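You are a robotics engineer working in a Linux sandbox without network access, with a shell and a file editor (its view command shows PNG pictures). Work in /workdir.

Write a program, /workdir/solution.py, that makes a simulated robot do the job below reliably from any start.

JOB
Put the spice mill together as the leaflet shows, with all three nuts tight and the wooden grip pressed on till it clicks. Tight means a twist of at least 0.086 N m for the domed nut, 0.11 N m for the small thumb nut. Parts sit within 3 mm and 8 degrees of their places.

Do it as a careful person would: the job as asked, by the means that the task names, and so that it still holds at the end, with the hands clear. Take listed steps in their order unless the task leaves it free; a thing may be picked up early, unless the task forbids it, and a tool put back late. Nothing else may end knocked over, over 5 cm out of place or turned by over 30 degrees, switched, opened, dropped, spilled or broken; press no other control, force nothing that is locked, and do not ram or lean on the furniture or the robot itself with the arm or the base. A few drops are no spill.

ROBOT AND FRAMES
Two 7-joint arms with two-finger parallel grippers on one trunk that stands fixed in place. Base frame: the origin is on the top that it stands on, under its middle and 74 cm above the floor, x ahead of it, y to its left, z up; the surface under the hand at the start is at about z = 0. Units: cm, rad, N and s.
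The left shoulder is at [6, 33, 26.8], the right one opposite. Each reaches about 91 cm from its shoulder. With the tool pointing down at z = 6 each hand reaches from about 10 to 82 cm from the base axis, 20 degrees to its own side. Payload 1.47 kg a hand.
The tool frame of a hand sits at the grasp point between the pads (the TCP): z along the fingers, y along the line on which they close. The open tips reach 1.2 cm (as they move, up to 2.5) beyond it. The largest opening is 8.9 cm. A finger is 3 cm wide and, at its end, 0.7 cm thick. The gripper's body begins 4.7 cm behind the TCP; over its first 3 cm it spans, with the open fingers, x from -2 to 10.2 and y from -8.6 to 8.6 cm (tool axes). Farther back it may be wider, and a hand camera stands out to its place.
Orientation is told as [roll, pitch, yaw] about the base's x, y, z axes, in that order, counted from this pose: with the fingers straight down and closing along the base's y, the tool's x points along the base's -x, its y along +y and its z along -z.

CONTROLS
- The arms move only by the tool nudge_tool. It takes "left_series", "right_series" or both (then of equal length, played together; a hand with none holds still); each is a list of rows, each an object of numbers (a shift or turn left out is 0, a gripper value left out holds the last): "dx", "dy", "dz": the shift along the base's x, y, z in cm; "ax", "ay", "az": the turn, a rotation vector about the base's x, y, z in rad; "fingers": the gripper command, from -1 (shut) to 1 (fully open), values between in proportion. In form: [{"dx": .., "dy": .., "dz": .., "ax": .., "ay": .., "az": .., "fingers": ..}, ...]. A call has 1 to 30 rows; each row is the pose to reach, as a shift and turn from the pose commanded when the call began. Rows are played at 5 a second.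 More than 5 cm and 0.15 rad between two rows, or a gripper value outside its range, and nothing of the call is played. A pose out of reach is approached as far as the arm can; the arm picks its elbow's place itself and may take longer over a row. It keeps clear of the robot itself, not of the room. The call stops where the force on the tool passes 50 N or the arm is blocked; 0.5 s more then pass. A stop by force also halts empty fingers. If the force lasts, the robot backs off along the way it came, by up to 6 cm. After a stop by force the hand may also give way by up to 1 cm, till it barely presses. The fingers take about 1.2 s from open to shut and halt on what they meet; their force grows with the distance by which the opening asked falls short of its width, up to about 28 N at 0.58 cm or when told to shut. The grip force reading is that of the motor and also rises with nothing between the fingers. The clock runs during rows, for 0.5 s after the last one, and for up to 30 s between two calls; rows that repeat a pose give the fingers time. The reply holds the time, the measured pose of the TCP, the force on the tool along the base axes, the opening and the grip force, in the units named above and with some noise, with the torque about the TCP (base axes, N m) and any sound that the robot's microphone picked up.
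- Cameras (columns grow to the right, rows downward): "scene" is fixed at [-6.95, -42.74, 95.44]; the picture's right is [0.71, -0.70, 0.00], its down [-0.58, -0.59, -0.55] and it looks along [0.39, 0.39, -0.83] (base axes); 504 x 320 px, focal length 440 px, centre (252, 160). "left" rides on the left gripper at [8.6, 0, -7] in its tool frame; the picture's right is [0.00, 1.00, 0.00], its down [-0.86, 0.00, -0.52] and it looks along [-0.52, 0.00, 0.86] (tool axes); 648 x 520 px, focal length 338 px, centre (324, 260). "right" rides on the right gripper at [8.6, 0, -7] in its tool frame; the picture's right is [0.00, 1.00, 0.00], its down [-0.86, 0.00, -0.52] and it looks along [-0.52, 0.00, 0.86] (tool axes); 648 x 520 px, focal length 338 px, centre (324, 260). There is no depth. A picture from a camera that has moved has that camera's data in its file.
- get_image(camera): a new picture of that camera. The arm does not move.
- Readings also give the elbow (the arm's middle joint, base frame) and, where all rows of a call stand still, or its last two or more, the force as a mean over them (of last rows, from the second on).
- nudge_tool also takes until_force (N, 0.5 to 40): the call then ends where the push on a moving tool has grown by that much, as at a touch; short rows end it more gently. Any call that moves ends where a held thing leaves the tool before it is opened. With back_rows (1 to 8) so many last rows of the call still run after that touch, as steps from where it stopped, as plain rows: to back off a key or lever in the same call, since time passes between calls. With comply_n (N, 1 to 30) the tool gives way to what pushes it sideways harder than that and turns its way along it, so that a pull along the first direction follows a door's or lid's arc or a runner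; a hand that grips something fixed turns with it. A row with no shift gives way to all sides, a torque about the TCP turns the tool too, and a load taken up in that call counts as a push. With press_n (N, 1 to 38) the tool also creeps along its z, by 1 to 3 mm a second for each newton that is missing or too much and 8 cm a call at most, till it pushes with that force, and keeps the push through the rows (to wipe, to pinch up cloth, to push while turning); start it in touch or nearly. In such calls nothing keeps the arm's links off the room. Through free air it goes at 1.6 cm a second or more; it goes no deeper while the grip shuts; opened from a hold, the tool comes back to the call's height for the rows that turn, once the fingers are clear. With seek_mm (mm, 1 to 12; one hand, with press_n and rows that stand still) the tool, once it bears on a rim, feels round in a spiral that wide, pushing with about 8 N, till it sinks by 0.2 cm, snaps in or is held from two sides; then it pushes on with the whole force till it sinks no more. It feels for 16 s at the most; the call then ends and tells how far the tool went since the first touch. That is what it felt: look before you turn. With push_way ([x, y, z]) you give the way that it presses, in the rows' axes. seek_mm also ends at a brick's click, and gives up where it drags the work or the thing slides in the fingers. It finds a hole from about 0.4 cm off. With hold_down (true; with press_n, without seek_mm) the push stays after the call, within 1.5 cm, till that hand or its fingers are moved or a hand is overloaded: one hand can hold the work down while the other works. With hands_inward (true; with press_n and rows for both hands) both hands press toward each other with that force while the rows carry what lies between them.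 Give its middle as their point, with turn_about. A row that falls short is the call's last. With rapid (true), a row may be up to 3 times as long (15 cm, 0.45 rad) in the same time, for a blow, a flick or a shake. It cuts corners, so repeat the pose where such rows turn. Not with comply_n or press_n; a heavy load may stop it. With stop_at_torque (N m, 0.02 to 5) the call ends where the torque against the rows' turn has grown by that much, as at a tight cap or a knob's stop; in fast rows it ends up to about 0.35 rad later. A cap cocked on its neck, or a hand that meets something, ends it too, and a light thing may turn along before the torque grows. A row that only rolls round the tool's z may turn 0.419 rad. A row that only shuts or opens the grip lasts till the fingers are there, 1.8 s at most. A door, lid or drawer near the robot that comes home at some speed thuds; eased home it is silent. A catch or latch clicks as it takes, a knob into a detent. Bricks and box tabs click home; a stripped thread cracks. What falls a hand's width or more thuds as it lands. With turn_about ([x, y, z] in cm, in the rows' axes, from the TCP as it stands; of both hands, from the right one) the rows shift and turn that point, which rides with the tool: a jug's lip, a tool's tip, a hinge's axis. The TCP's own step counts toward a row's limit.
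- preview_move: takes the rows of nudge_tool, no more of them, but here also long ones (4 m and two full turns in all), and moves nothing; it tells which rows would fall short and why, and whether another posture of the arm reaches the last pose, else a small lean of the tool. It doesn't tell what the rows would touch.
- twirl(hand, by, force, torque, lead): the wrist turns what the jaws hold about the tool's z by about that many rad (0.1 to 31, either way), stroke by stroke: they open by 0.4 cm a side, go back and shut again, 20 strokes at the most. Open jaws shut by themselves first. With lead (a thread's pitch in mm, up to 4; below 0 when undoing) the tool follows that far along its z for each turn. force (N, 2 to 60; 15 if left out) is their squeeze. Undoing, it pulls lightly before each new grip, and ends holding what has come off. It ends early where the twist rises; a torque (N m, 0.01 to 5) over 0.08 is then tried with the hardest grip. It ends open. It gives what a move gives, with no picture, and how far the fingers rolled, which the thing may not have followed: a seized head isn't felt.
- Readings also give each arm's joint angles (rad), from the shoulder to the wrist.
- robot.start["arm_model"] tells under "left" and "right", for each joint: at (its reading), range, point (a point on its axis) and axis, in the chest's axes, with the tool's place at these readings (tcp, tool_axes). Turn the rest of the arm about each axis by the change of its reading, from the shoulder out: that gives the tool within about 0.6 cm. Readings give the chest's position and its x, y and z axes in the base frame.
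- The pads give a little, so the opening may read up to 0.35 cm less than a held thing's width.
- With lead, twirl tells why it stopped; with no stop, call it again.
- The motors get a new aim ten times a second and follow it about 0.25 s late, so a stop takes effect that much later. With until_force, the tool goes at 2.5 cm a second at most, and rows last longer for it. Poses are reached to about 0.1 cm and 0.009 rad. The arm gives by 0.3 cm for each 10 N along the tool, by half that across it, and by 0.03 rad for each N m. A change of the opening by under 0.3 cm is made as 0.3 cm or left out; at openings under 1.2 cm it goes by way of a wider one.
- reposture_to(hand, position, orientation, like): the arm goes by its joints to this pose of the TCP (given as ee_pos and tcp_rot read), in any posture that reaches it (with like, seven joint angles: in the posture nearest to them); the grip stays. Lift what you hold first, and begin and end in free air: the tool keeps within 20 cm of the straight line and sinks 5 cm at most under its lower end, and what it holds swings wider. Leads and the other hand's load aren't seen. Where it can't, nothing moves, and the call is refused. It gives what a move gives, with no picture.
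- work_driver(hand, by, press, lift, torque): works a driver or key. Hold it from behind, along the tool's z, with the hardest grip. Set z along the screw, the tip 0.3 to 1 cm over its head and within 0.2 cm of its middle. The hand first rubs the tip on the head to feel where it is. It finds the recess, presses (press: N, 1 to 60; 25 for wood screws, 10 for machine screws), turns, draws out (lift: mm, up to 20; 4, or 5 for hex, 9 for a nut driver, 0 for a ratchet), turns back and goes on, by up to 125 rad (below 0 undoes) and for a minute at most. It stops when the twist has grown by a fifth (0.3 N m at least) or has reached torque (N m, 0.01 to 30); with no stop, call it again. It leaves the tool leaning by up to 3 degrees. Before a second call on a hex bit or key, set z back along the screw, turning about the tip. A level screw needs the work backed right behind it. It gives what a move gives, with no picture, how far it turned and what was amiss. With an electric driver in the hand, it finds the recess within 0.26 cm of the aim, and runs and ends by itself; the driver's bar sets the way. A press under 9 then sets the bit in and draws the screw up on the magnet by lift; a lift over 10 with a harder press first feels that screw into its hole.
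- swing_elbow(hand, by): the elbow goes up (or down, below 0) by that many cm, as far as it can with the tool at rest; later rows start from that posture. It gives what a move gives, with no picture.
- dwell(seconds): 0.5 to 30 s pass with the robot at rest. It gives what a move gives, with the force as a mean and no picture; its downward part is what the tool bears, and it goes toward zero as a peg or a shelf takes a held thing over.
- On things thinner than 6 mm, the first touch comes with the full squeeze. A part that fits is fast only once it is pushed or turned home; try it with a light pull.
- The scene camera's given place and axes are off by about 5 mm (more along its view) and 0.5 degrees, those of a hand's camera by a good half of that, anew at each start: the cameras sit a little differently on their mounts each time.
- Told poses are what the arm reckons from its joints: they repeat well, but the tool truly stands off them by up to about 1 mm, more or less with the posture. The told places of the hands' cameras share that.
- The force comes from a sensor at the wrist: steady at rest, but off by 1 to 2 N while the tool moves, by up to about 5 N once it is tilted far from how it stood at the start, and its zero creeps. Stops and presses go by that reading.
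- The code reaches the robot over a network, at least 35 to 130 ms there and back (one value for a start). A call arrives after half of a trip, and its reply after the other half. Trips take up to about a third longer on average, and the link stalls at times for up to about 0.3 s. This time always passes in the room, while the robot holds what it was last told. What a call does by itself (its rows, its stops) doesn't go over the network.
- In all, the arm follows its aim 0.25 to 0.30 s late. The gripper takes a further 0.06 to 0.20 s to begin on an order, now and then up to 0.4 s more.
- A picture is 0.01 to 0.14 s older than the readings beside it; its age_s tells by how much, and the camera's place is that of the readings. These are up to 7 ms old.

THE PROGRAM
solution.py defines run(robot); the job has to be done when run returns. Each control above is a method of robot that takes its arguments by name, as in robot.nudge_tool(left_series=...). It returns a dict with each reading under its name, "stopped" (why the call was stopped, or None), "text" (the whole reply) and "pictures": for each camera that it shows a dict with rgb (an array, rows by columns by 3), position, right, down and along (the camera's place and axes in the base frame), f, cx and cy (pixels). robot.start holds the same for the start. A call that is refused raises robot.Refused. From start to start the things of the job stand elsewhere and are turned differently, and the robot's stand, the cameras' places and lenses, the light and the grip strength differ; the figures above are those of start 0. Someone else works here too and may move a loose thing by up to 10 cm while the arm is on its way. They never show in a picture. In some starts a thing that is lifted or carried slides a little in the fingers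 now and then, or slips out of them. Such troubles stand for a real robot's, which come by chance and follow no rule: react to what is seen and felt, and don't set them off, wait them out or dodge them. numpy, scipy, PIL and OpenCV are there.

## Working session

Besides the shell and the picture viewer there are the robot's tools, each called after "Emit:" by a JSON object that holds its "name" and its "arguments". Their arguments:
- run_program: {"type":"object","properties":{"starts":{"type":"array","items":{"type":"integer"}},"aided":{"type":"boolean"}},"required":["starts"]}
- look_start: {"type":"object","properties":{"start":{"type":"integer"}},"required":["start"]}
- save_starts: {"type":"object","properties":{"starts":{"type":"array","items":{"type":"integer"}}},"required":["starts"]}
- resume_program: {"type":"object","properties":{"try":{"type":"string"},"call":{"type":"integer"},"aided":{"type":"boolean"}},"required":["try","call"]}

Start 0 reads:
clock: 0.0
left_ee_pos: [37.38, 11.67, 30.29]
left_tcp_rot: [-0.001, -0.002, -0.002]
left_ft_force: [0.0, 0.0, 0.0]
left_ft_torque: [0.0, 0.0, 0.0]
left_grip_width: 8.87
left_gripper_force: 0.1
left_joint angles: [1.049, -0.37, -0.382, 2.166, -0.138, 1.321, -2.419]
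left_elbow: [4.71, 39.21, 55.9]
right_ee_pos: [37.98, -26.42, 33.2]
right_tcp_rot: [0.0, 0.0, 0.0]
right_ft_force: [0.0, 0.0, 0.0]
right_ft_torque: [0.0, 0.0, 0.0]
right_grip_width: 8.87
right_gripper_force: 0.0
right_joint angles: [1.278, -0.782, -0.716, 2.194, -0.48, 1.588, -2.426]
right_elbow: [4.1, -51.11, 50.39]
chest position: [0.01, -0.0, 26.79]
chest axes: [[1.0, -0.0002, 0.0], [0.0002, 1.0, 0.0], [0.0, 0.0, 1.0]]
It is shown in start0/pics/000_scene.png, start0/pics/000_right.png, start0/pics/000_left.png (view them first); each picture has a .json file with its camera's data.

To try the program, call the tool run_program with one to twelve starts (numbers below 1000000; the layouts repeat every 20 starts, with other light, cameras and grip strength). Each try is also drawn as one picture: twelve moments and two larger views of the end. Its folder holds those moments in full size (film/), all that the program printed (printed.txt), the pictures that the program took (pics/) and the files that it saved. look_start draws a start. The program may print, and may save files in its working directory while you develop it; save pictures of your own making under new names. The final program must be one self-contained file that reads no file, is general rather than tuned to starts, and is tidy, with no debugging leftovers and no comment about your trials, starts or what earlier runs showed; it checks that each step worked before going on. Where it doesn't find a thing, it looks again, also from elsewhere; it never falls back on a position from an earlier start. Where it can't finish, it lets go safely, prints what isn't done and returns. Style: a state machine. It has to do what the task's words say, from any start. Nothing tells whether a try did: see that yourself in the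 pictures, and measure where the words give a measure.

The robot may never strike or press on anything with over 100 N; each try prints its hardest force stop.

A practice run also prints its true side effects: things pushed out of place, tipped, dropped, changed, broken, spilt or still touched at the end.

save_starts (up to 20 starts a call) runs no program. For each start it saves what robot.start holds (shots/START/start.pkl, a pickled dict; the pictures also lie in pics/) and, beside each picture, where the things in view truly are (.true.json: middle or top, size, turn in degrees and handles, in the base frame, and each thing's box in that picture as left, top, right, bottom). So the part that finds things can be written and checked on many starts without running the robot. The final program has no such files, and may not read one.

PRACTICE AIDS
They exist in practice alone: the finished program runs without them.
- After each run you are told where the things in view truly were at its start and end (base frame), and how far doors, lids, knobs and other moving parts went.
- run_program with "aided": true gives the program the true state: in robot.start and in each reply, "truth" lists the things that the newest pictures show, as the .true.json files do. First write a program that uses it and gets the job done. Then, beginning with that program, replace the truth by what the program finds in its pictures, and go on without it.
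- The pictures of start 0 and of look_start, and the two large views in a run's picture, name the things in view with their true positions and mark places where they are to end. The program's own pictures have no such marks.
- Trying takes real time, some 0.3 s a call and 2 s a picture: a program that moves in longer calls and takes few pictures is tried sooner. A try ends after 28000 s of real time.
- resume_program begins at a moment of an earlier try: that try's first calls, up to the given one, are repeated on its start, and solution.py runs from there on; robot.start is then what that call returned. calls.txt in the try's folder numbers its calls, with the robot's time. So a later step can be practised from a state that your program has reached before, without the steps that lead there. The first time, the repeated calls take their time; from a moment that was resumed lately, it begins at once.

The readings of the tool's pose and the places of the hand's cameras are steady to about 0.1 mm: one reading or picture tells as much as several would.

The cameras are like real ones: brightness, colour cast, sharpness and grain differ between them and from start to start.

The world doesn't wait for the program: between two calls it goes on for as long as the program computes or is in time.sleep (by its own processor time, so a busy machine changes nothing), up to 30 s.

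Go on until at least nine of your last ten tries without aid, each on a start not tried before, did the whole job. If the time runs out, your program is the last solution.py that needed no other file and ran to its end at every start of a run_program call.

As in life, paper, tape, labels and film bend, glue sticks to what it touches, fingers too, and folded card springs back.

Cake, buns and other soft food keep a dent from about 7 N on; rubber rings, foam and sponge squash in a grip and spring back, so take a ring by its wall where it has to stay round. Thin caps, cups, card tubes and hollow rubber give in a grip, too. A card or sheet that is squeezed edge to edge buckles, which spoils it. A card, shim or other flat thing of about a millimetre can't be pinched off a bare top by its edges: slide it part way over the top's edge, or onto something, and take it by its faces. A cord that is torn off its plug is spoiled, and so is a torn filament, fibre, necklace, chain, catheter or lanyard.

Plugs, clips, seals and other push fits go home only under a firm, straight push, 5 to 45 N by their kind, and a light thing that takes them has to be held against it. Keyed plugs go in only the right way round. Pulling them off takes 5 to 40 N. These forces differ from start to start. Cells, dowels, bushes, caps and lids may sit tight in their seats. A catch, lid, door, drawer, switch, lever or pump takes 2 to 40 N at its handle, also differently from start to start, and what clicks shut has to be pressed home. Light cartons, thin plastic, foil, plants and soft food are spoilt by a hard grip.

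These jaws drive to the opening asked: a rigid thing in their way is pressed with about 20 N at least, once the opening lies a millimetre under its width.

```bash
cd /workdir; ls -laR . | head -50; cat start0/pics/*.json; nproc; free -g; python3 -c "import cv2, scipy, numpy; print(cv2.__version__, scipy.__version__, numpy.__version__)"
```

```text
.:
total 16
drwxr-xr-x  4 agent agent 4096 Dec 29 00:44 .
drwxr-xr-x 22 root  root  4096 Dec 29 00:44 ..
drwxr-xr-x  2 agent agent 4096 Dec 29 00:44 pics
drwxr-xr-x  3 agent agent 4096 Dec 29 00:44 start0

./pics:
total 8
drwxr-xr-x 2 agent agent 4096 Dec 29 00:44 .
drwxr-xr-x 4 agent agent 4096 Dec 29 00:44 ..

./start0:
total 12
drwxr-xr-x 3 agent agent 4096 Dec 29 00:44 .
drwxr-xr-x 4 agent agent 4096 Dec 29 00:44 ..
drwxr-xr-x 2 agent agent 4096 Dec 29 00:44 pics

./start0/pics:
total 1300
drwxr-xr-x 2 agent agent   4096 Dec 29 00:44 .
drwxr-xr-x 3 agent agent   4096 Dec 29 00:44 ..
-rw-r--r-- 1 agent agent    191 Jan  1  1970 000_left.json
-rw-r--r-- 1 agent agent 535816 Jan  1  1970 000_left.png
-rw-r--r-- 1 agent agent    193 Jan  1  1970 000_right.json
-rw-r--r-- 1 agent agent 457285 Jan  1  1970 000_right.png
-rw-r--r-- 1 agent agent    195 Jan  1  1970 000_scene.json
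-rw-r--r-- 1 agent agent 312086 Jan  1  1970 000_scene.png
{"position": [28.72, 11.65, 37.3], "right": [0.0004, 1.0, -0.0028], "down": [0.8552, 0.0012, 0.5183], "along": [0.5183, -0.0026, -0.8552], "f": 337.6, "cx": 324.0, "cy": 260.0, "age_s": 0.03}{"position": [29.4, -26.41, 40.15], "right": [-0.0008, 1.0, -0.0006], "down": [0.8562, 0.001, 0.5167], "along": [0.5167, -0.0001, -0.8562], "f": 337.6, "cx": 324.0, "cy": 260.0, "age_s": 0.043}{"position": [-6.95, -42.74, 95.44], "right": [0.7125, -0.7017, 0.0], "down": [-0.5841, -0.5932, -0.554], "along": [0.3888, 0.3948, -0.8325], "f": 439.6, "cx": 252.0, "cy": 160.0, "age_s": 0.119}2
               total        used        free      shared  buff/cache   available
Mem:               3           0           3           0           0           3
Swap:              0           0           0
4.12.0 1.16.1 2.3.5
```

View /workdir/start0/pics/000_scene.png

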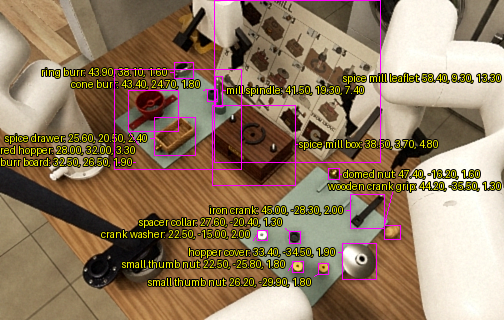

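View /workdir/start0/pics/000_right.png

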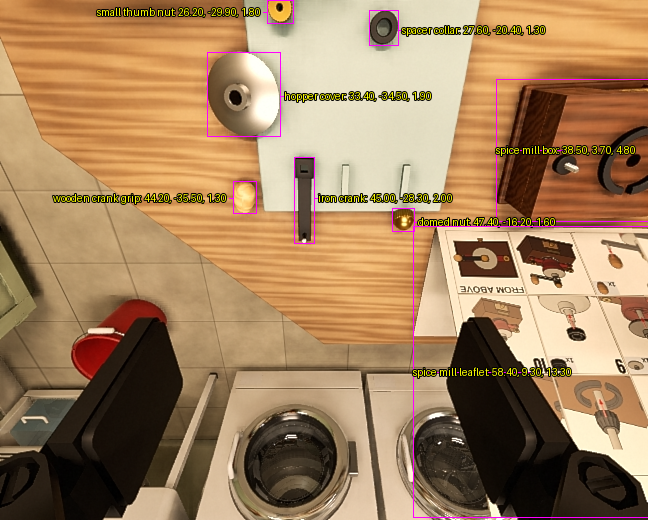

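View /workdir/start0/pics/000_left.png

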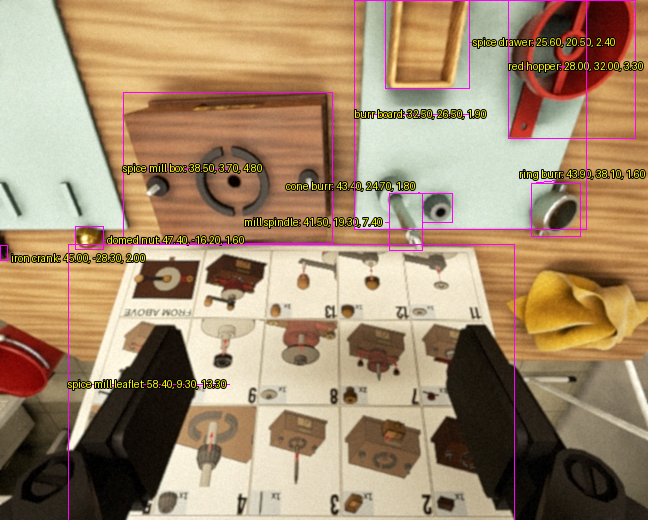

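Emit:
{"name": "save_starts", "arguments": {"starts": [0,1,2,3,4,5,6,7,8,9,10,11,12,13,14,15,16,17,18,19]}}

```text
shots/0: start.pkl, pics/000_scene.true.json, pics/000_right.true.json, pics/000_left.true.json
shots/1: start.pkl, pics/000_scene.true.json, pics/000_right.true.json, pics/000_left.true.json
shots/2: start.pkl, pics/000_scene.true.json, pics/000_right.true.json, pics/000_left.true.json
shots/3: start.pkl, pics/000_scene.true.json, pics/000_right.true.json, pics/000_left.true.json
shots/4: start.pkl, pics/000_scene.true.json, pics/000_right.true.json, pics/000_left.true.json
shots/5: start.pkl, pics/000_scene.true.json, pics/000_right.true.json, pics/000_left.true.json
shots/6: start.pkl, pics/000_scene.true.json, pics/000_right.true.json, pics/000_left.true.json
shots/7: start.pkl, pics/000_scene.true.json, pics/000_right.true.json, pics/000_left.true.json
shots/8: start.pkl, pics/000_scene.true.json, pics/000_right.true.json, pics/000_left.true.json
shots/9: start.pkl, pics/000_scene.true.json, pics/000_right.true.json, pics/000_left.true.json
shots/10: start.pkl, pics/000_scene.true.json, pics/000_right.true.json, pics/000_left.true.json
shots/11: start.pkl, pics/000_scene.true.json, pics/000_right.true.json, pics/000_left.true.json
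shots/12: start.pkl, pics/000_scene.true.json, pics/000_right.true.json, pics/000_left.true.json
shots/13: start.pkl, pics/000_scene.true.json, pics/000_right.true.json, pics/000_left.true.json
shots/14: start.pkl, pics/000_scene.true.json, pics/000_right.true.json, pics/000_left.true.json
shots/15: start.pkl, pics/000_scene.true.json, pics/000_right.true.json, pics/000_left.true.json
shots/16: start.pkl, pics/000_scene.true.json, pics/000_right.true.json, pics/000_left.true.json
shots/17: start.pkl, pics/000_scene.true.json, pics/000_right.true.json, pics/000_left.true.json
shots/18: start.pkl, pics/000_scene.true.json, pics/000_right.true.json, pics/000_left.true.json
shots/19: start.pkl, pics/000_scene.true.json, pics/000_right.true.json, pics/000_left.true.json
```

```bash
cd /workdir; ls shots/0 shots/0/pics; cat shots/0/pics/000_scene.true.json; python3 -c "
import pickle
d=pickle.load(open('shots/0/start.pkl','rb'))
for k,v in d.items():
    if k!='pictures': print(k, v)
for k,v in d['pictures'].items(): print(k,{a:(b.shape if hasattr(b,'shape') and a=='rgb' else b) for a,b in v.items()})
"
```

```text
shots/0:
pics
start.pkl

shots/0/pics:
000_left.json
000_left.png
000_left.true.json
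000_right.json
000_right.png
000_right.true.json
000_scene.json
000_scene.png
000_scene.true.json
{"time_s": 0.0, "things": [{"name": "spice mill box", "centre": [38.5, 3.7, 4.8], "size": [17.6, 13.0, 9.5], "yaw": -88.0, "tilt": 0, "foot_top_z": [0.0, 9.5], "box": [212, 105, 295, 185]}, {"name": "spice drawer", "centre": [25.6, 20.5, 2.4], "size": [5.6, 11.0, 3.2], "yaw": -90.0, "tilt": 0, "foot_top_z": [0.8, 4.0], "box": [154, 117, 195, 155]}, {"name": "mill spindle", "centre": [41.5, 19.3, 7.4], "size": [1.2, 1.2, 13.3], "yaw": -90.0, "tilt": 0, "foot_top_z": [0.8, 14.1], "box": [215, 76, 222, 106]}, {"name": "cone burr", "centre": [43.4, 24.7, 1.8], "size": [3.1, 3.1, 2.0], "yaw": 61.0, "tilt": 0, "foot_top_z": [0.8, 2.8], "box": [207, 89, 217, 101]}, {"name": "ring burr", "centre": [43.9, 38.1, 1.6], "size": [4.8, 6.2, 2.0], "yaw": 84.0, "tilt": 18, "foot_top_z": [-0.1, 3.4], "box": [174, 62, 193, 78]}, {"name": "red hopper", "centre": [28.0, 32.0, 3.3], "size": [15.8, 7.8, 5.0], "yaw": 0.0, "tilt": 0, "foot_top_z": [0.8, 5.8], "box": [128, 90, 178, 131]}, {"name": "hopper cover", "centre": [33.4, -34.5, 1.9], "size": [7.8, 7.8, 2.6], "yaw": 5.0, "tilt": 11, "foot_top_z": [-0.2, 4.1], "box": [342, 243, 376, 279]}, {"name": "spacer collar", "centre": [27.6, -20.4, 1.3], "size": [2.6, 2.6, 1.0], "yaw": 171.0, "tilt": 0, "foot_top_z": [0.8, 1.8], "box": [289, 231, 300, 243]}, {"name": "iron crank", "centre": [45.0, -28.3, 2.0], "size": [10.6, 2.2, 2.4], "yaw": -2.0, "tilt": 0, "foot_top_z": [0.8, 3.2], "box": [350, 194, 384, 228]}, {"name": "crank washer", "centre": [22.5, -15.0, 2.0], "size": [2.3, 2.3, 0.3], "yaw": -90.0, "tilt": 0, "foot_top_z": [1.8, 2.1], "box": [257, 230, 267, 240]}, {"name": "small thumb nut", "centre": [22.5, -25.8, 1.8], "size": [2.2, 2.2, 2.0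], "yaw": -90.0, "tilt": 0, "foot_top_z": [0.8, 2.8], "box": [292, 261, 303, 272]}, {"name": "small thumb nut", "centre": [26.2, -29.9, 1.8], "size": [2.2, 2.2, 2.0], "yaw": 74.0, "tilt": 0, "foot_top_z": [0.8, 2.8], "box": [318, 263, 328, 274]}, {"name": "domed nut", "centre": [47.4, -16.2, 1.6], "size": [2.6, 2.6, 2.2], "yaw": -80.0, "tilt": 32, "foot_top_z": [-0.2, 3.4], "box": [328, 168, 339, 179]}, {"name": "wooden crank grip", "centre": [44.2, -35.5, 1.3], "size": [2.6, 2.6, 3.5], "yaw": -98.0, "tilt": 88, "foot_top_z": [-0.6, 3.2], "box": [384, 225, 400, 239]}, {"name": "spice mill leaflet", "centre": [58.4, 9.3, 13.3], "size": [42.0, 19.3, 26.5], "yaw": -91.0, "tilt": 0, "foot_top_z": [0.0, 26.5], "box": [214, 0, 380, 162]}, {"name": "burr board", "centre": [32.5, 26.5, 1.9], "size": [22.0, 28.0, 3.8], "yaw": -90.0, "tilt": 0, "foot_top_z": [0.0, 3.8], "box": [114, 69, 241, 169]}]}stopped None
text clock: 0.0
left_ee_pos: [37.38, 11.67, 30.29]
left_tcp_rot: [-0.001, -0.002, -0.002]
left_ft_force: [0.0, 0.0, 0.0]
left_ft_torque: [0.0, 0.0, 0.0]
left_grip_width: 8.87
left_gripper_force: 0.1
left_joint angles: [1.049, -0.37, -0.382, 2.166, -0.138, 1.321, -2.419]
left_elbow: [4.71, 39.21, 55.9]
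right_ee_pos: [37.98, -26.42, 33.2]
right_tcp_rot: [0.0, 0.0, 0.0]
right_ft_force: [0.0, 0.0, 0.0]
right_ft_torque: [0.0, 0.0, 0.0]
right_grip_width: 8.87
right_gripper_force: 0.0
right_joint angles: [1.278, -0.782, -0.716, 2.194, -0.48, 1.588, -2.426]
right_elbow: [4.1, -51.11, 50.39]
chest position: [0.01, -0.0, 26.79]
chest axes: [[1.0, -0.0002, 0.0], [0.0002, 1.0, 0.0], [0.0, 0.0, 1.0]]
clock 0.0
left_ee_pos [37.38, 11.67, 30.29]
left_tcp_rot [-0.001, -0.002, -0.002]
left_ft_force [0.0, 0.0, 0.0]
left_ft_torque [0.0, 0.0, 0.0]
left_grip_width 8.87
left_gripper_force 0.1
left_joint angles [1.049, -0.37, -0.382, 2.166, -0.138, 1.321, -2.419]
left_elbow [4.71, 39.21, 55.9]
right_ee_pos [37.98, -26.42, 33.2]
right_tcp_rot [0.0, 0.0, 0.0]
right_ft_force [0.0, 0.0, 0.0]
right_ft_torque [0.0, 0.0, 0.0]
right_grip_width 8.87
right_gripper_force 0.0
right_joint angles [1.278, -0.782, -0.716, 2.194, -0.48, 1.588, -2.426]
right_elbow [4.1, -51.11, 50.39]
chest position [0.01, -0.0, 26.79]
chest axes [[1.0, -0.0002, 0.0], [0.0002, 1.0, 0.0], [0.0, 0.0, 1.0]]
arm_model {'left': {'at': [1.04842, -0.37088, -0.3817, 2.16595, -0.13875, 1.32139, -2.41815], 'range': [[-3.05433, 3.05433], [-2.02458, 2.05949], [-3.05433, 3.05433], [-0.05236, 3.15905], [-3.05433, 3.05433], [-1.65806, 3.10669], [-3.05433, 3.05433]], 'point': [[6.0, 33.0, 0.0], [6.0, 33.0, 0.0], [0.7, 42.2, 27.31], [4.66, 39.24, 29.08], [31.65, 16.79, 28.16], [31.65, 16.79, 28.16], [37.35, 11.73, 18.49]], 'axis': [[0.0, 0.0, -1.0], [0.8666, 0.4989, 0.0], [0.1808, -0.3141, -0.932], [0.6311, 0.7639, -0.135], [-0.726, 0.6429, 0.244], [0.6628, 0.7488, -0.0009], [-0.0016, 0.0026, 1.0]], 'slides': [False, False, False, False, False, False, False], 'tcp': [37.38, 11.69, 3.51], 'tool_axes': [[-1.0, 0.0012, -0.0016], [0.0012, 1.0, -0.0026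], [0.0016, -0.0026, -1.0]]}, 'right': {'at': [1.27741, -0.78103, -0.71611, 2.19336, -0.48084, 1.58825, -2.42653], 'range': [[-3.05433, 3.05433], [-2.02458, 2.05949], [-3.05433, 3.05433], [-0.05236, 3.15905], [-3.05433, 3.05433], [-1.65806, 3.10669], [-3.05433, 3.05433]], 'point': [[6.0, -33.0, 0.0], [6.0, -33.0, 0.0], [0.04, -52.75, 20.81], [4.15, -51.05, 23.6], [32.27, -31.39, 31.07], [32.27, -31.39, 31.07], [38.01, -26.41, 21.37]], 'axis': [[0.0, 0.0, 1.0], [-0.9573, 0.2891, 0.0], [-0.2036, -0.674, 0.7102], [-0.5874, 0.6644, 0.4622], [0.7551, 0.6554, 0.0174], [-0.6555, 0.7552, -0.0003], [0.0001, -0.0003, -1.0]], 'slides': [False, False, False, False, False, False, False], 'tcp': [38.01, -26.41, 6.39], 'tool_axes': [[-1.0, 0.0002, -0.0001], [0.0002, 1.0, -0.0003], [0.0001, -0.0003, -1.0]]}}
scene {'position': array([ -6.95, -42.74,  95.44]), 'right': array([ 0.7125, -0.7017,  0.    ]), 'down': array([-0.5841, -0.5932, -0.554 ]), 'along': array([ 0.3888,  0.3948, -0.8325]), 'f': 439.6, 'cx': 252.0, 'cy': 160.0, 'age_s': 0.119, 'rgb': (320, 504, 3)}
right {'position': array([ 29.4 , -26.41,  40.15]), 'right': array([-8.e-04,  1.e+00, -6.e-04]), 'down': array([0.8562, 0.001 , 0.5167]), 'along': array([ 5.167e-01, -1.000e-04, -8.562e-01]), 'f': 337.6, 'cx': 324.0, 'cy': 260.0, 'age_s': 0.043, 'rgb': (520, 648, 3)}
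left {'position': array([28.72, 11.65, 37.3 ]), 'right': array([ 4.0e-04,  1.0e+00, -2.8e-03]), 'down': array([0.8552, 0.0012, 0.5183]), 'along': array([ 0.5183, -0.0026, -0.8552]), 'f': 337.6, 'cx': 324.0, 'cy': 260.0, 'age_s': 0.03, 'rgb': (520, 648, 3)}
```

```bash
cd /workdir; python3 -c "
import json
for s in range(20):
    print('---',s)
    seen={}
    for c in ['scene','left','right']:
        for t in json.load(open(f'shots/{s}/pics/000_{c}.true.json'))['things']:
            seen[(t['name'],tuple(t['centre']))]=t
    if s<20:
      print('; '.join(f\"{t['name'].replace('spice ','')} {t['centre']} y{t['yaw']:.0f} t{t['tilt']}\" for t in seen.values()))
"
python3 -c "
import cv2,numpy as np
ims=[cv2.imread(f'/workdir/shots/{s}/pics/000_scene.png') for s in range(20)]
print([i.shape for i in ims])
ims=[cv2.resize(i,(504,320)) for i in ims]
cv2.imwrite('/workdir/m1.png',np.vstack([np.hstack(ims[i*3:i*3+3]) for i in range(3)]))
cv2.imwrite('/workdir/m2.png',np.vstack([np.hstack(ims[9+i*3:9+i*3+3]) for i in range(3)]))
"
```

```text
--- 0
mill box [38.5, 3.7, 4.8] y-88 t0; drawer [25.6, 20.5, 2.4] y-90 t0; mill spindle [41.5, 19.3, 7.4] y-90 t0; cone burr [43.4, 24.7, 1.8] y61 t0; ring burr [43.9, 38.1, 1.6] y84 t18; red hopper [28.0, 32.0, 3.3] y0 t0; hopper cover [33.4, -34.5, 1.9] y5 t11; spacer collar [27.6, -20.4, 1.3] y171 t0; iron crank [45.0, -28.3, 2.0] y-2 t0; crank washer [22.5, -15.0, 2.0] y-90 t0; small thumb nut [22.5, -25.8, 1.8] y-90 t0; small thumb nut [26.2, -29.9, 1.8] y74 t0; domed nut [47.4, -16.2, 1.6] y-80 t32; wooden crank grip [44.2, -35.5, 1.3] y-98 t88; mill leaflet [58.4, 9.3, 13.3] y-91 t0; burr board [32.5, 26.5, 1.9] y-90 t0
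--- 1
mill box [38.3, 11.4, 4.8] y-100 t0; drawer [25.6, 30.5, 2.4] y-90 t0; mill spindle [41.5, 29.3, 7.4] y-90 t0; cone burr [45.3, 33.0, 1.8] y-178 t0; ring burr [42.5, 46.2, 1.8] y88 t0; red hopper [28.0, 42.0, 3.3] y0 t0; hopper cover [35.4, -13.8, 2.1] y-176 t0; spacer collar [33.0, -2.3, 1.3] y94 t0; iron crank [46.3, -4.0, 2.1] y-170 t9; crank washer [22.5, -5.0, 2.0] y-90 t0; small thumb nut [25.6, -14.8, 1.8] y22 t0; small thumb nut [8.1, -20.8, 1.0] y69 t0; domed nut [37.5, -24.7, 1.5] y10 t23; wooden crank grip [45.4, -17.1, 2.1] y-20 t90; mill leaflet [58.0, 21.0, 13.3] y-90 t0; crank board [32.5, -12.5, 1.3] y-90 t0
--- 2
mill box [35.0, 10.1, 4.8] y-93 t0; drawer [25.6, 30.5, 2.4] y-90 t0; mill spindle [41.5, 29.3, 7.4] y-90 t0; cone burr [35.6, 30.1, 1.8] y75 t0; ring burr [41.3, 39.2, 1.8] y-50 t0; red hopper [28.0, 42.0, 3.3] y0 t0; hopper cover [32.4, -13.2, 2.1] y88 t0; spacer collar [46.9, -23.3, 1.0] y27 t27; iron crank [39.5, -12.8, 2.3] y-99 t33; crank washer [22.5, -5.0, 2.0] y-90 t0; small thumb nut [24.8, -26.0, 1.0] y-133 t0; domed nut [34.9, -23.4, 1.9] y36 t0; wooden crank grip [51.6, -14.7, 1.3] y-178 t88; mill leaflet [58.0, 21.0, 13.3] y-90 t0; crank board [32.5, -12.5, 1.3] y-90 t0; burr board [32.5, 36.5, 1.9] y-90 t0
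--- 3
mill box [35.5, 11.9, 4.8] y-96 t0; drawer [25.6, 30.5, 2.4] y-90 t0; mill spindle [41.5, 29.3, 7.4] y-90 t0; cone burr [43.1, 33.6, 1.8] y-166 t0; ring burr [41.5, 43.5, 1.8] y-90 t0; red hopper [28.0, 42.0, 3.3] y0 t0; hopper cover [30.4, -15.2, 2.1] y-16 t0; spacer collar [47.3, -16.4, 1.0] y-121 t26; iron crank [42.6, -8.5, 2.0] y-18 t0; crank washer [22.5, -5.0, 2.0] y-90 t0; small thumb nut [20.9, -15.8, 1.8] y130 t0; small thumb nut [21.2, -29.8, 1.0] y-121 t0; domed nut [36.4, -0.4, 1.5] y71 t25; wooden crank grip [40.2, -25.4, 1.3] y-152 t88; mill leaflet [58.0, 21.0, 13.3] y-90 t0; burr board [32.5, 36.5, 1.9] y-90 t0
--- 4
mill box [36.1, 7.2, 4.8] y-91 t0; drawer [25.6, 25.5, 2.4] y-90 t0; mill spindle [41.5, 24.3, 7.4] y-90 t0; cone burr [38.2, 29.7, 1.8] y-63 t0; ring burr [42.9, 39.1, 1.8] y-135 t0; red hopper [28.0, 37.0, 3.3] y0 t0; hopper cover [29.2, -20.6, 2.1] y96 t0; spacer collar [36.9, -12.0, 1.3] y2 t0; iron crank [45.3, -20.4, 2.0] y17 t0; crank washer [22.5, -10.0, 2.0] y-90 t0; small thumb nut [20.2, -20.5, 1.8] y-90 t0; small thumb nut [26.0, -34.2, 1.0] y163 t0; domed nut [47.8, -12.2, 1.5] y36 t21; wooden crank grip [45.8, -29.6, 1.6] y-89 t57; mill leaflet [58.0, 16.0, 13.3] y-90 t0; crank board [32.5, -17.5, 1.3] y-90 t0
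--- 5
mill box [39.8, 2.2, 4.8] y-91 t0; drawer [25.6, 20.5, 2.4] y-90 t0; mill spindle [41.5, 19.3, 7.4] y-90 t0; cone burr [42.7, 14.6, 1.5] y152 t22; ring burr [43.4, 31.7, 1.8] y-26 t0; red hopper [28.0, 32.0, 3.3] y0 t0; hopper cover [34.2, -30.3, 2.1] y-147 t0; spacer collar [32.8, -21.0, 1.3] y51 t0; iron crank [47.5, -19.9, 1.6] y88 t41; small thumb nut [9.3, -22.9, 1.0] y-125 t0; small thumb nut [16.9, -33.7, 1.0] y-145 t67; domed nut [28.2, -15.3, 1.9] y-161 t0; wooden crank grip [42.3, -20.6, 2.1] y-92 t90; crank board [32.5, -22.5, 1.3] y-90 t0; mill leaflet [58.0, 11.0, 13.3] y-90 t0; burr board [32.5, 26.5, 1.9] y-90 t0
--- 6
mill box [37.9, 13.8, 4.8] y-88 t0; drawer [25.6, 30.5, 2.4] y-90 t0; mill spindle [41.5, 29.3, 7.4] y-90 t0; cone burr [44.0, 35.7, 1.8] y35 t0; ring burr [43.3, 43.1, 1.8] y-90 t0; red hopper [28.0, 42.0, 3.3] y0 t0; hopper cover [31.3, -2.9, 2.1] y-5 t0; spacer collar [44.0, -15.3, 1.3] y0 t0; iron crank [44.8, -21.6, 2.0] y-29 t0; crank washer [22.5, -5.0, 2.0] y-90 t0; small thumb nut [19.1, -14.6, 1.8] y-88 t0; small thumb nut [31.1, -30.5, 1.0] y142 t0; domed nut [22.5, -10.5, 1.9] y-90 t0; wooden crank grip [41.9, -2.0, 2.1] y144 t90; crank board [32.5, -12.5, 1.3] y-90 t0; burr board [32.5, 36.5, 1.9] y-90 t0
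--- 7
mill box [35.4, 2.7, 4.8] y-90 t0; drawer [33.3, 19.4, 2.4] y24 t0; mill spindle [41.5, 19.3, 7.4] y-90 t0; cone burr [41.5, 26.5, 1.8] y-90 t0; ring burr [41.5, 33.5, 1.8] y-90 t0; red hopper [28.0, 32.0, 3.3] y0 t0; hopper cover [33.0, -28.0, 2.1] y-90 t0; spacer collar [47.2, -31.9, 1.0] y-77 t28; iron crank [43.5, -15.7, 2.8] y41 t0; crank washer [22.5, -15.0, 2.0] y-90 t0; small thumb nut [11.8, -23.1, 1.0] y-141 t0; small thumb nut [26.7, -38.7, 1.0] y-79 t0; domed nut [24.7, -20.7, 1.9] y-55 t0; wooden crank grip [42.5, -27.0, 2.1] y112 t90; mill leaflet [58.0, 11.0, 13.3] y-90 t0; burr board [32.5, 26.5, 1.9] y-90 t0
--- 8
mill box [32.1, 0.1, 4.8] y-91 t0; drawer [20.6, 20.5, 2.4] y-90 t0; mill spindle [36.5, 19.3, 7.4] y-90 t0; cone burr [38.7, 25.9, 1.8] y33 t0; ring burr [36.5, 33.5, 1.8] y-90 t0; red hopper [23.0, 32.0, 3.3] y0 t0; hopper cover [29.7, -31.4, 2.1] y14 t0; spacer collar [38.9, -13.7, 1.3] y-51 t0; iron crank [35.8, -20.5, 2.0] y-169 t0; crank washer [17.5, -15.0, 2.0] y-90 t0; small thumb nut [13.7, -22.0, 1.8] y-176 t0; small thumb nut [16.0, -27.2, 1.8] y-79 t0; domed nut [17.5, -20.5, 1.9] y-90 t0; wooden crank grip [23.8, -22.8, 2.1] y-33 t90; mill leaflet [53.0, 11.0, 13.3] y-90 t0; burr board [27.5, 26.5, 1.9] y-90 t0
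--- 9
mill box [36.6, -5.0, 4.8] y-86 t0; drawer [25.6, 15.5, 2.4] y-90 t0; mill spindle [41.5, 14.3, 7.4] y-90 t0; cone burr [38.0, 13.3, 1.8] y-7 t0; ring burr [45.0, 32.6, 1.7] y7 t14; red hopper [35.5, 30.6, 3.3] y-88 t0; hopper cover [31.9, -27.9, 2.1] y-4 t0; spacer collar [37.0, -17.5, 1.3] y-68 t0; iron crank [44.2, -40.2, 1.8] y-109 t7; crank washer [22.5, -20.0, 2.0] y-90 t0; small thumb nut [16.6, -26.1, 1.0] y146 t0; small thumb nut [22.5, -43.9, 1.0] y-4 t0; domed nut [43.4, -30.3, 1.9] y-70 t0; wooden crank grip [37.1, -40.8, 1.3] y-39 t90; mill leaflet [58.5, 5.0, 13.3] y-90 t0; crank board [32.5, -27.5, 1.3] y-90 t0
--- 10
mill box [31.0, 2.6, 4.8] y-85 t0; drawer [20.6, 20.5, 2.4] y-90 t0; mill spindle [36.5, 19.3, 7.4] y-90 t0; cone burr [39.4, 23.6, 1.8] y146 t0; ring burr [36.5, 33.5, 1.8] y-90 t0; red hopper [23.0, 32.0, 3.3] y0 t0; hopper cover [27.2, -24.6, 2.1] y11 t0; spacer collar [31.0, -11.7, 1.3] y26 t0; iron crank [38.7, -16.8, 2.8] y-5 t0; crank washer [17.5, -15.0, 2.0] y-90 t0; small thumb nut [16.0, -22.4, 1.8] y-137 t0; small thumb nut [20.2, -37.8, 1.0] y-23 t0; domed nut [42.8, -28.1, 1.5] y72 t22; wooden crank grip [39.0, -8.0, 1.3] y35 t88; mill leaflet [53.0, 11.0, 13.3] y-90 t0; crank board [27.5, -22.5, 1.3] y-90 t0
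--- 11
mill box [34.3, 9.1, 4.8] y-89 t0; drawer [20.6, 25.5, 2.4] y-90 t0; mill spindle [36.5, 24.3, 7.4] y-90 t0; cone burr [32.1, 22.1, 1.8] y-3 t0; ring burr [36.1, 33.9, 1.8] y-50 t0; red hopper [23.0, 37.0, 3.3] y0 t0; hopper cover [28.0, -23.0, 2.1] y-90 t0; spacer collar [42.0, -11.1, 1.1] y73 t31; iron crank [34.5, -12.1, 2.7] y-134 t9; crank washer [17.5, -10.0, 2.0] y-90 t0; small thumb nut [17.5, -20.8, 1.8] y-90 t0; small thumb nut [1.4, -21.1, 1.0] y-135 t0; domed nut [24.4, -12.0, 1.9] y-149 t0; wooden crank grip [35.4, -23.7, 2.1] y8 t90; crank board [27.5, -17.5, 1.3] y-90 t0; mill leaflet [53.0, 16.0, 13.3] y-90 t0
--- 12
mill box [30.5, 7.0, 4.8] y65 t0; drawer [20.6, 25.5, 2.4] y-90 t0; mill spindle [36.5, 24.3, 7.4] y-90 t0; cone burr [35.9, 28.3, 1.8] y138 t0; ring burr [36.5, 38.5, 1.8] y-90 t0; red hopper [23.0, 37.0, 3.3] y0 t0; hopper cover [28.1, -26.8, 2.1] y105 t0; spacer collar [27.4, -17.2, 1.3] y-161 t0; iron crank [42.6, -17.3, 1.8] y-69 t13; crank washer [17.5, -10.0, 2.0] y-90 t0; small thumb nut [5.0, -20.3, 1.0] y-44 t0; small thumb nut [15.1, -27.2, 1.8] y-90 t0; domed nut [32.1, -11.3, 1.9] y159 t0; wooden crank grip [36.1, -29.5, 1.7] y-117 t143; mill leaflet [53.0, 16.0, 13.3] y-90 t0; crank board [27.5, -17.5, 1.3] y-90 t0
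--- 13
mill box [34.7, 2.3, 4.8] y-175 t0; drawer [25.6, 20.5, 2.4] y-90 t0; mill spindle [41.5, 19.3, 7.4] y-90 t0; cone burr [37.3, 16.0, 1.8] y125 t0; ring burr [42.1, 31.6, 1.8] y12 t0; red hopper [28.0, 32.0, 3.3] y0 t0; hopper cover [36.2, -22.4, 2.1] y2 t0; spacer collar [30.3, -10.9, 1.0] y43 t29; iron crank [43.7, -13.8, 2.0] y14 t0; crank washer [22.5, -15.0, 2.0] y-90 t0; small thumb nut [17.1, -23.3, 1.0] y116 t0; small thumb nut [24.3, -37.4, 1.0] y-122 t0; domed nut [27.6, -24.3, 1.9] y159 t0; wooden crank grip [35.2, -30.8, 2.1] y-140 t90; mill leaflet [58.2, 12.5, 13.3] y-89 t0; crank board [32.5, -22.5, 1.3] y-90 t0
--- 14
mill box [36.0, 2.7, 4.8] y-86 t0; drawer [25.6, 20.5, 2.4] y-90 t0; mill spindle [41.5, 19.3, 7.4] y-90 t0; cone burr [36.4, 18.2, 1.8] y45 t0; ring burr [41.5, 33.5, 1.8] y-90 t0; red hopper [28.0, 32.0, 3.3] y0 t0; hopper cover [33.0, -28.0, 2.1] y-90 t0; spacer collar [33.9, -11.0, 1.1] y-74 t32; iron crank [40.6, -19.5, 2.0] y-25 t0; crank washer [22.5, -15.0, 2.0] y-90 t0; small thumb nut [14.5, -23.6, 1.0] y135 t180; small thumb nut [17.8, -38.4, 1.0] y73 t0; domed nut [31.7, -20.8, 1.9] y-138 t0; wooden crank grip [39.1, -37.5, 1.3] y-104 t88; mill leaflet [58.1, 11.5, 13.3] y-90 t0; burr board [32.5, 26.5, 1.9] y-90 t0
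--- 15
mill box [38.5, 11.7, 4.8] y-79 t0; drawer [25.6, 30.5, 2.4] y-90 t0; mill spindle [41.5, 29.3, 7.4] y-90 t0; cone burr [34.7, 29.6, 1.8] y34 t0; ring burr [41.7, 46.7, 1.8] y94 t0; red hopper [28.0, 42.0, 3.3] y0 t0; hopper cover [38.7, -23.8, 2.1] y59 t14; spacer collar [32.3, -10.9, 1.3] y-160 t0; iron crank [41.3, -7.9, 2.4] y-2 t39; crank washer [22.5, -5.0, 2.0] y-90 t0; small thumb nut [10.6, -14.3, 1.0] y-32 t0; small thumb nut [26.9, -17.2, 1.8] y58 t0; domed nut [47.5, -17.2, 1.5] y162 t26; wooden crank grip [27.7, -6.7, 2.1] y-110 t90; mill leaflet [58.7, 19.5, 13.3] y-90 t0; burr board [32.5, 36.5, 1.9] y-90 t0
--- 16
mill box [32.0, 7.0, 4.8] y-88 t0; drawer [20.6, 25.5, 2.4] y-90 t0; mill spindle [36.5, 24.3, 7.4] y-90 t0; cone burr [31.6, 26.4, 1.8] y17 t0; ring burr [37.9, 34.1, 1.8] y-78 t0; red hopper [23.0, 37.0, 3.3] y0 t0; hopper cover [28.0, -23.0, 2.1] y-90 t0; spacer collar [33.1, -14.4, 1.3] y51 t0; iron crank [32.7, -5.6, 1.8] y-169 t18; crank washer [17.5, -10.0, 2.0] y-90 t0; small thumb nut [20.9, -20.8, 1.8] y-120 t0; domed nut [23.1, -14.5, 1.9] y-64 t0; wooden crank grip [40.0, -28.0, 2.1] y-121 t90; mill leaflet [53.0, 16.0, 13.3] y-89 t0; crank board [27.5, -17.5, 1.3] y-90 t0; burr board [27.5, 31.5, 1.9] y-90 t0
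--- 17
mill box [39.1, 0.5, 4.8] y-83 t0; drawer [25.6, 20.5, 2.4] y-90 t0; mill spindle [41.5, 19.3, 7.4] y-90 t0; cone burr [41.0, 23.8, 1.8] y8 t0; ring burr [35.9, 15.6, 1.8] y96 t0; red hopper [38.7, 35.4, 3.3] y-171 t0; hopper cover [33.1, -23.2, 2.1] y-17 t0; spacer collar [43.0, -34.0, 1.1] y-176 t33; iron crank [41.0, -13.0, 2.0] y8 t0; crank washer [22.5, -15.0, 2.0] y-90 t0; small thumb nut [30.9, -32.0, 1.8] y-159 t0; domed nut [22.5, -20.5, 1.9] y-90 t0; wooden crank grip [45.0, -18.6, 2.1] y-109 t88; crank board [32.5, -22.5, 1.3] y-90 t0; mill leaflet [58.4, 12.0, 13.3] y-90 t0; burr board [32.5, 26.5, 1.9] y-90 t0
--- 18
mill box [37.0, -18.2, 4.8] y-91 t0; drawer [25.6, 0.5, 2.4] y-90 t0; mill spindle [41.5, -0.7, 7.4] y-90 t0; cone burr [34.3, -5.3, 1.5] y91 t24; ring burr [41.4, 15.9, 1.8] y68 t0; red hopper [28.0, 12.0, 3.3] y0 t0; hopper cover [27.7, -45.4, 2.1] y149 t0; spacer collar [46.9, -53.2, 1.0] y-149 t28; iron crank [33.2, -31.8, 2.0] y166 t0; crank washer [22.5, -35.0, 2.0] y-90 t0; small thumb nut [11.9, -44.6, 1.0] y56 t0; small thumb nut [7.7, -54.3, 1.0] y122 t0; domed nut [41.9, -51.4, 1.9] y49 t0; wooden crank grip [37.9, -39.4, 2.1] y82 t90; mill leaflet [58.0, -9.0, 13.3] y-90 t0; burr board [32.5, 6.5, 1.9] y-90 t0
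--- 19
mill box [33.7, 4.7, 4.8] y-86 t0; drawer [20.6, 25.5, 2.4] y-90 t0; mill spindle [36.5, 24.3, 7.4] y-90 t0; cone burr [33.3, 28.3, 1.8] y-53 t0; ring burr [37.7, 39.0, 1.8] y175 t0; red hopper [23.0, 37.0, 3.3] y0 t0; hopper cover [29.9, -19.1, 2.1] y87 t0; spacer collar [32.1, -27.9, 1.3] y3 t0; iron crank [43.0, -19.0, 1.8] y-46 t8; crank washer [17.5, -10.0, 2.0] y-90 t0; small thumb nut [12.7, -16.3, 1.0] y56 t0; small thumb nut [8.8, -21.1, 1.0] y-160 t0; domed nut [17.5, -15.5, 1.9] y-90 t0; wooden crank grip [22.6, -13.5, 2.1] y-123 t90; mill leaflet [53.4, 12.2, 13.3] y-91 t0; crank board [27.5, -17.5, 1.3] y-90 t0
[(320, 504, 3), (320, 504, 3), (320, 504, 3), (320, 504, 3), (320, 504, 3), (320, 504, 3), (320, 504, 3), (320, 504, 3), (320, 504, 3), (320, 504, 3), (320, 504, 3), (320, 504, 3), (320, 504, 3), (320, 504, 3), (320, 504, 3), (320, 504, 3), (320, 504, 3), (320, 504, 3), (320, 504, 3), (320, 504, 3)]
```

View /workdir/m1.png

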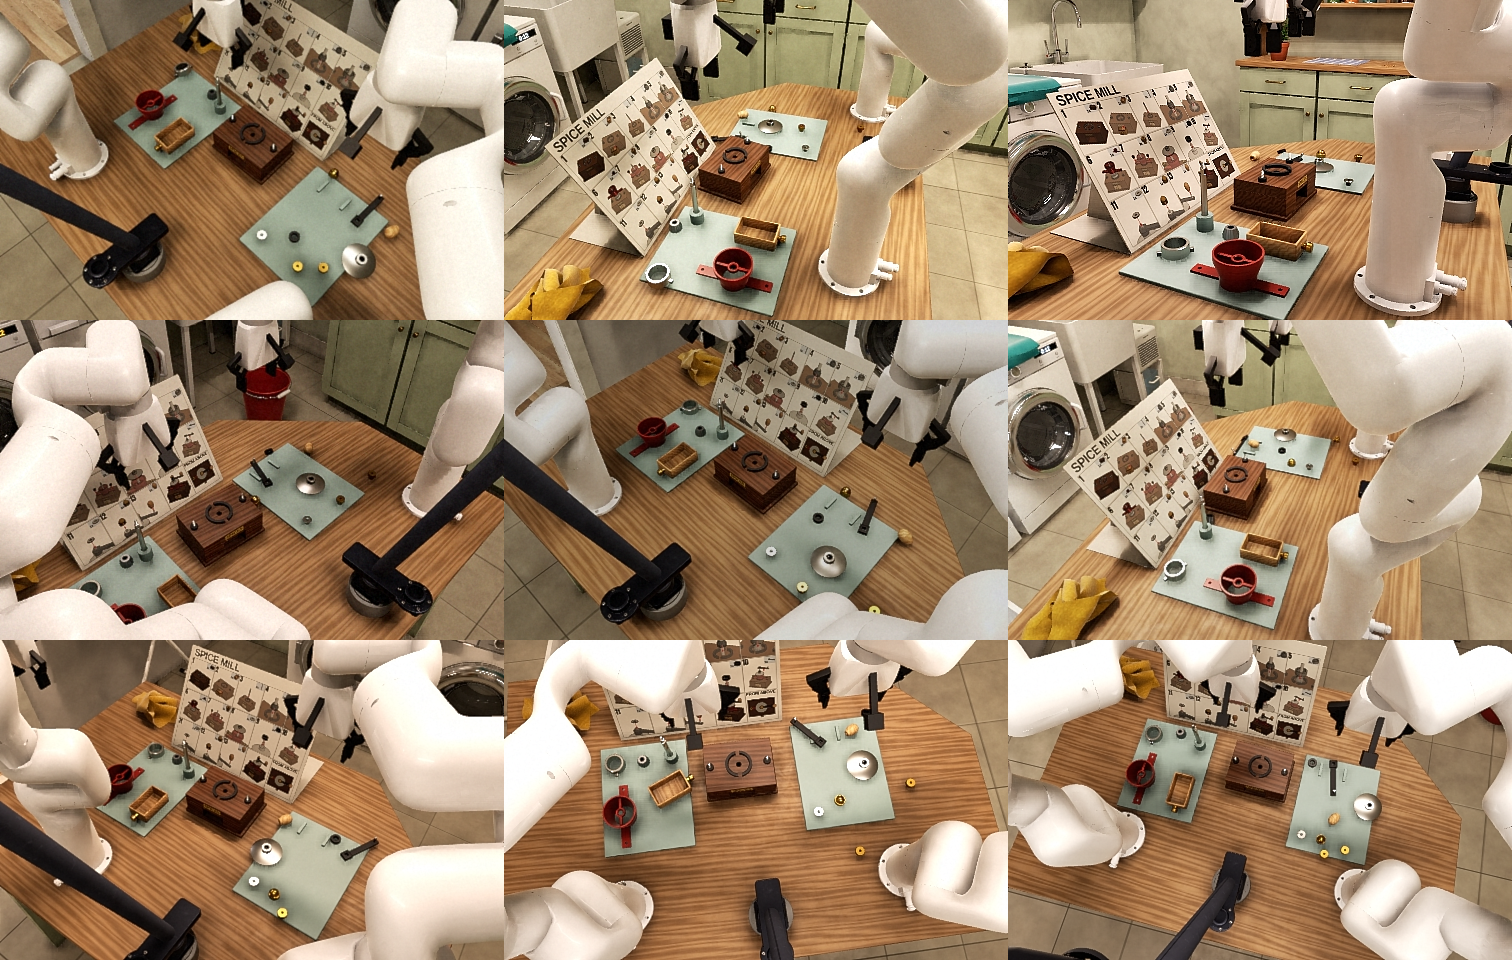

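View /workdir/m2.png

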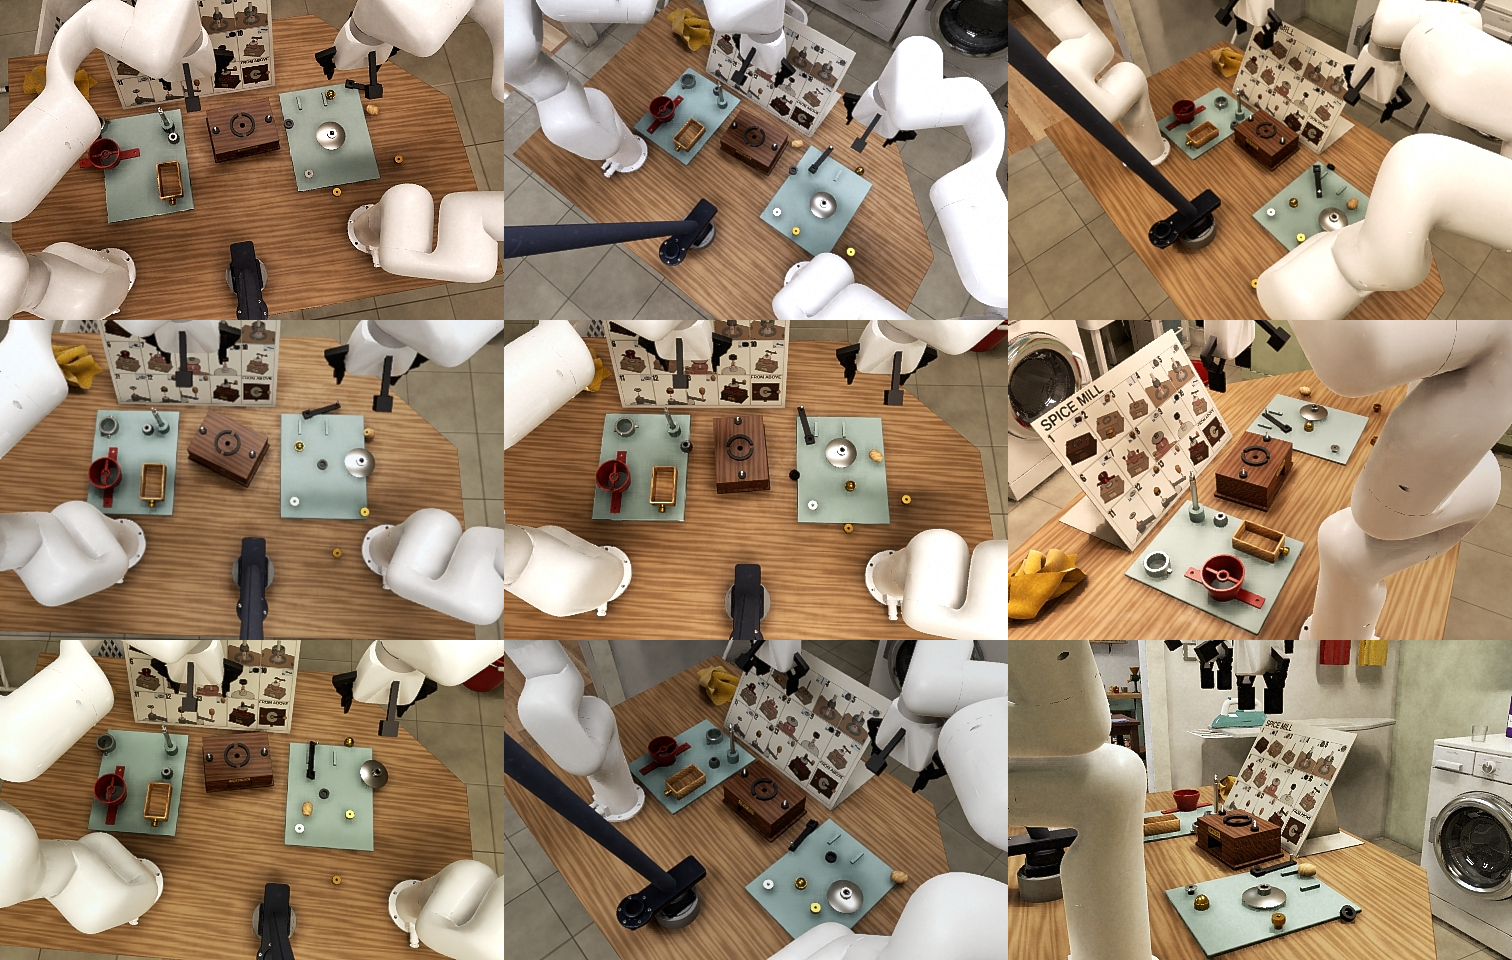

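Emit:
{"name": "look_start", "arguments": {"start": 12}}

```text
clock: 0.0
left_ee_pos: [37.39, 11.48, 37.22]
left_tcp_rot: [-0.002, 0.0, -0.002]
left_ft_force: [0.0, 0.0, 0.0]
left_ft_torque: [0.0, 0.0, 0.0]
left_grip_width: 8.89
left_gripper_force: 0.1
left_joint angles: [0.881, -0.33, -0.227, 1.951, -0.072, 1.511, -2.473]
left_elbow: [3.89, 37.32, 56.2]
right_ee_pos: [33.88, -19.48, 37.26]
right_tcp_rot: [-0.003, -0.002, 0.007]
right_ft_force: [0.0, 0.0, 0.0]
right_ft_torque: [0.0, 0.0, 0.0]
right_grip_width: 8.89
right_gripper_force: 0.1
right_joint angles: [1.093, -0.63, -0.424, 2.122, -0.248, 1.606, -2.414]
right_elbow: [1.69, -45.89, 53.28]
chest position: [-0.01, -0.03, 26.8]
chest axes: [[1.0, -0.0002, 0.0], [0.0002, 1.0, 0.0], [0.0, 0.0, 1.0]]
pictures: runs/002_start12/pics/000_scene.png, runs/002_start12/pics/000_right.png, runs/002_start12/pics/000_left.png
```

```bash
mkdir -p /workdir/dev; cd /workdir; cat > dev/base.py <<'EOF'
import numpy as np, cv2, pickle, json
from scipy.spatial.transform import Rotation as Rot

R0 = np.diag([-1.0, 1.0, -1.0])
CAM_P = np.array([8.6, 0, -7.0])

def rpy2R(rpy):
    return Rot.from_euler('xyz', rpy).as_matrix() @ R0
def R2rpy(R):
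    return Rot.from_matrix(R @ R0.T).as_euler('xyz')
def rv(v):
    return Rot.from_rotvec(v).as_matrix()
def down(yaw=0.0, pitch=0.0, roll=0.0):
    return rv([0,0,yaw]) @ rv([0,pitch,0]) @ rv([roll,0,0]) @ R0

class Arm:
    def __init__(self, robot, side, st):
        self.robot, self.side, self.st = robot, side, st
        r = robot.start
        self.p = np.array(r[side+'_ee_pos'], float)
        self.R = rpy2R(r[side+'_tcp_rot'])
    def meas(self):
        r = self.st['last']
        return np.array(r[self.side+'_ee_pos'], float), rpy2R(r[self.side+'_tcp_rot'])
    def move(self, p=None, R=None, fingers=None, step=4.0, hold=0, **kw):
        p = self.p if p is None else np.array(p, float)
        R = self.R if R is None else R
        r = None
        while True:
            d = p - self.p
            w = Rot.from_matrix(R @ self.R.T).as_rotvec()
            n = max(1, int(np.ceil(max(np.linalg.norm(d)/step, np.linalg.norm(w)/0.14))))
            m = min(n, 30-hold)
            rows = []
            for i in list(range(1, m+1)) + [m]*hold:
                a, b = d*i/n, w*i/n
                row = dict(dx=a[0], dy=a[1], dz=a[2], ax=b[0], ay=b[1], az=b[2])
                if fingers is not None: row['fingers'] = fingers
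                rows.append({k: float(v) for k, v in row.items()})
            r = self.robot.nudge_tool(**{self.side+'_series': rows}, **kw)
            self.st['last'] = r
            if r['stopped']:
                print('STOP', r['text'])
                self.p, self.R = self.meas()
                return r
            self.p = self.p + d*m/n
            self.R = rv(w*m/n) @ self.R
            if m == n: return r
    def look(self, target, dist, R):
        along = R @ np.array([-0.518, 0, 0.855])
        c = np.array(target) - along*dist
        self.move(c - R @ CAM_P, R)
        return self.pic()
    def pic(self):
        r = self.robot.get_image(camera=self.side)
        self.st['last'] = r
        return r['pictures'][self.side]
EOF
cat dev/base.py > solution.py; cat >> solution.py <<'EOF'

def run(robot):
    st = {'last': robot.start}
    L = Arm(robot, 'left', st); Rr = Arm(robot, 'right', st)
    print(robot.start['truth'])
    r = Rr.move(Rr.p + [0,-10,0])
    print(r['text']); print(r.keys())
    R = down(0, -0.40)
    L.move(L.p+[0,0,3], R)
    for z in (19.5, 12, 6):
        for y in (23, 14, 5, -4):
            x = 49.5 + z*0.68
            d = 19 if z>10 else 23
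            pic = L.look([x, y, z], d, R)
            print(L.p, st['last']['left_ee_pos'], st['last']['clock'])
    print(st['last']['text'])
EOF
```

```text
(no output)
```

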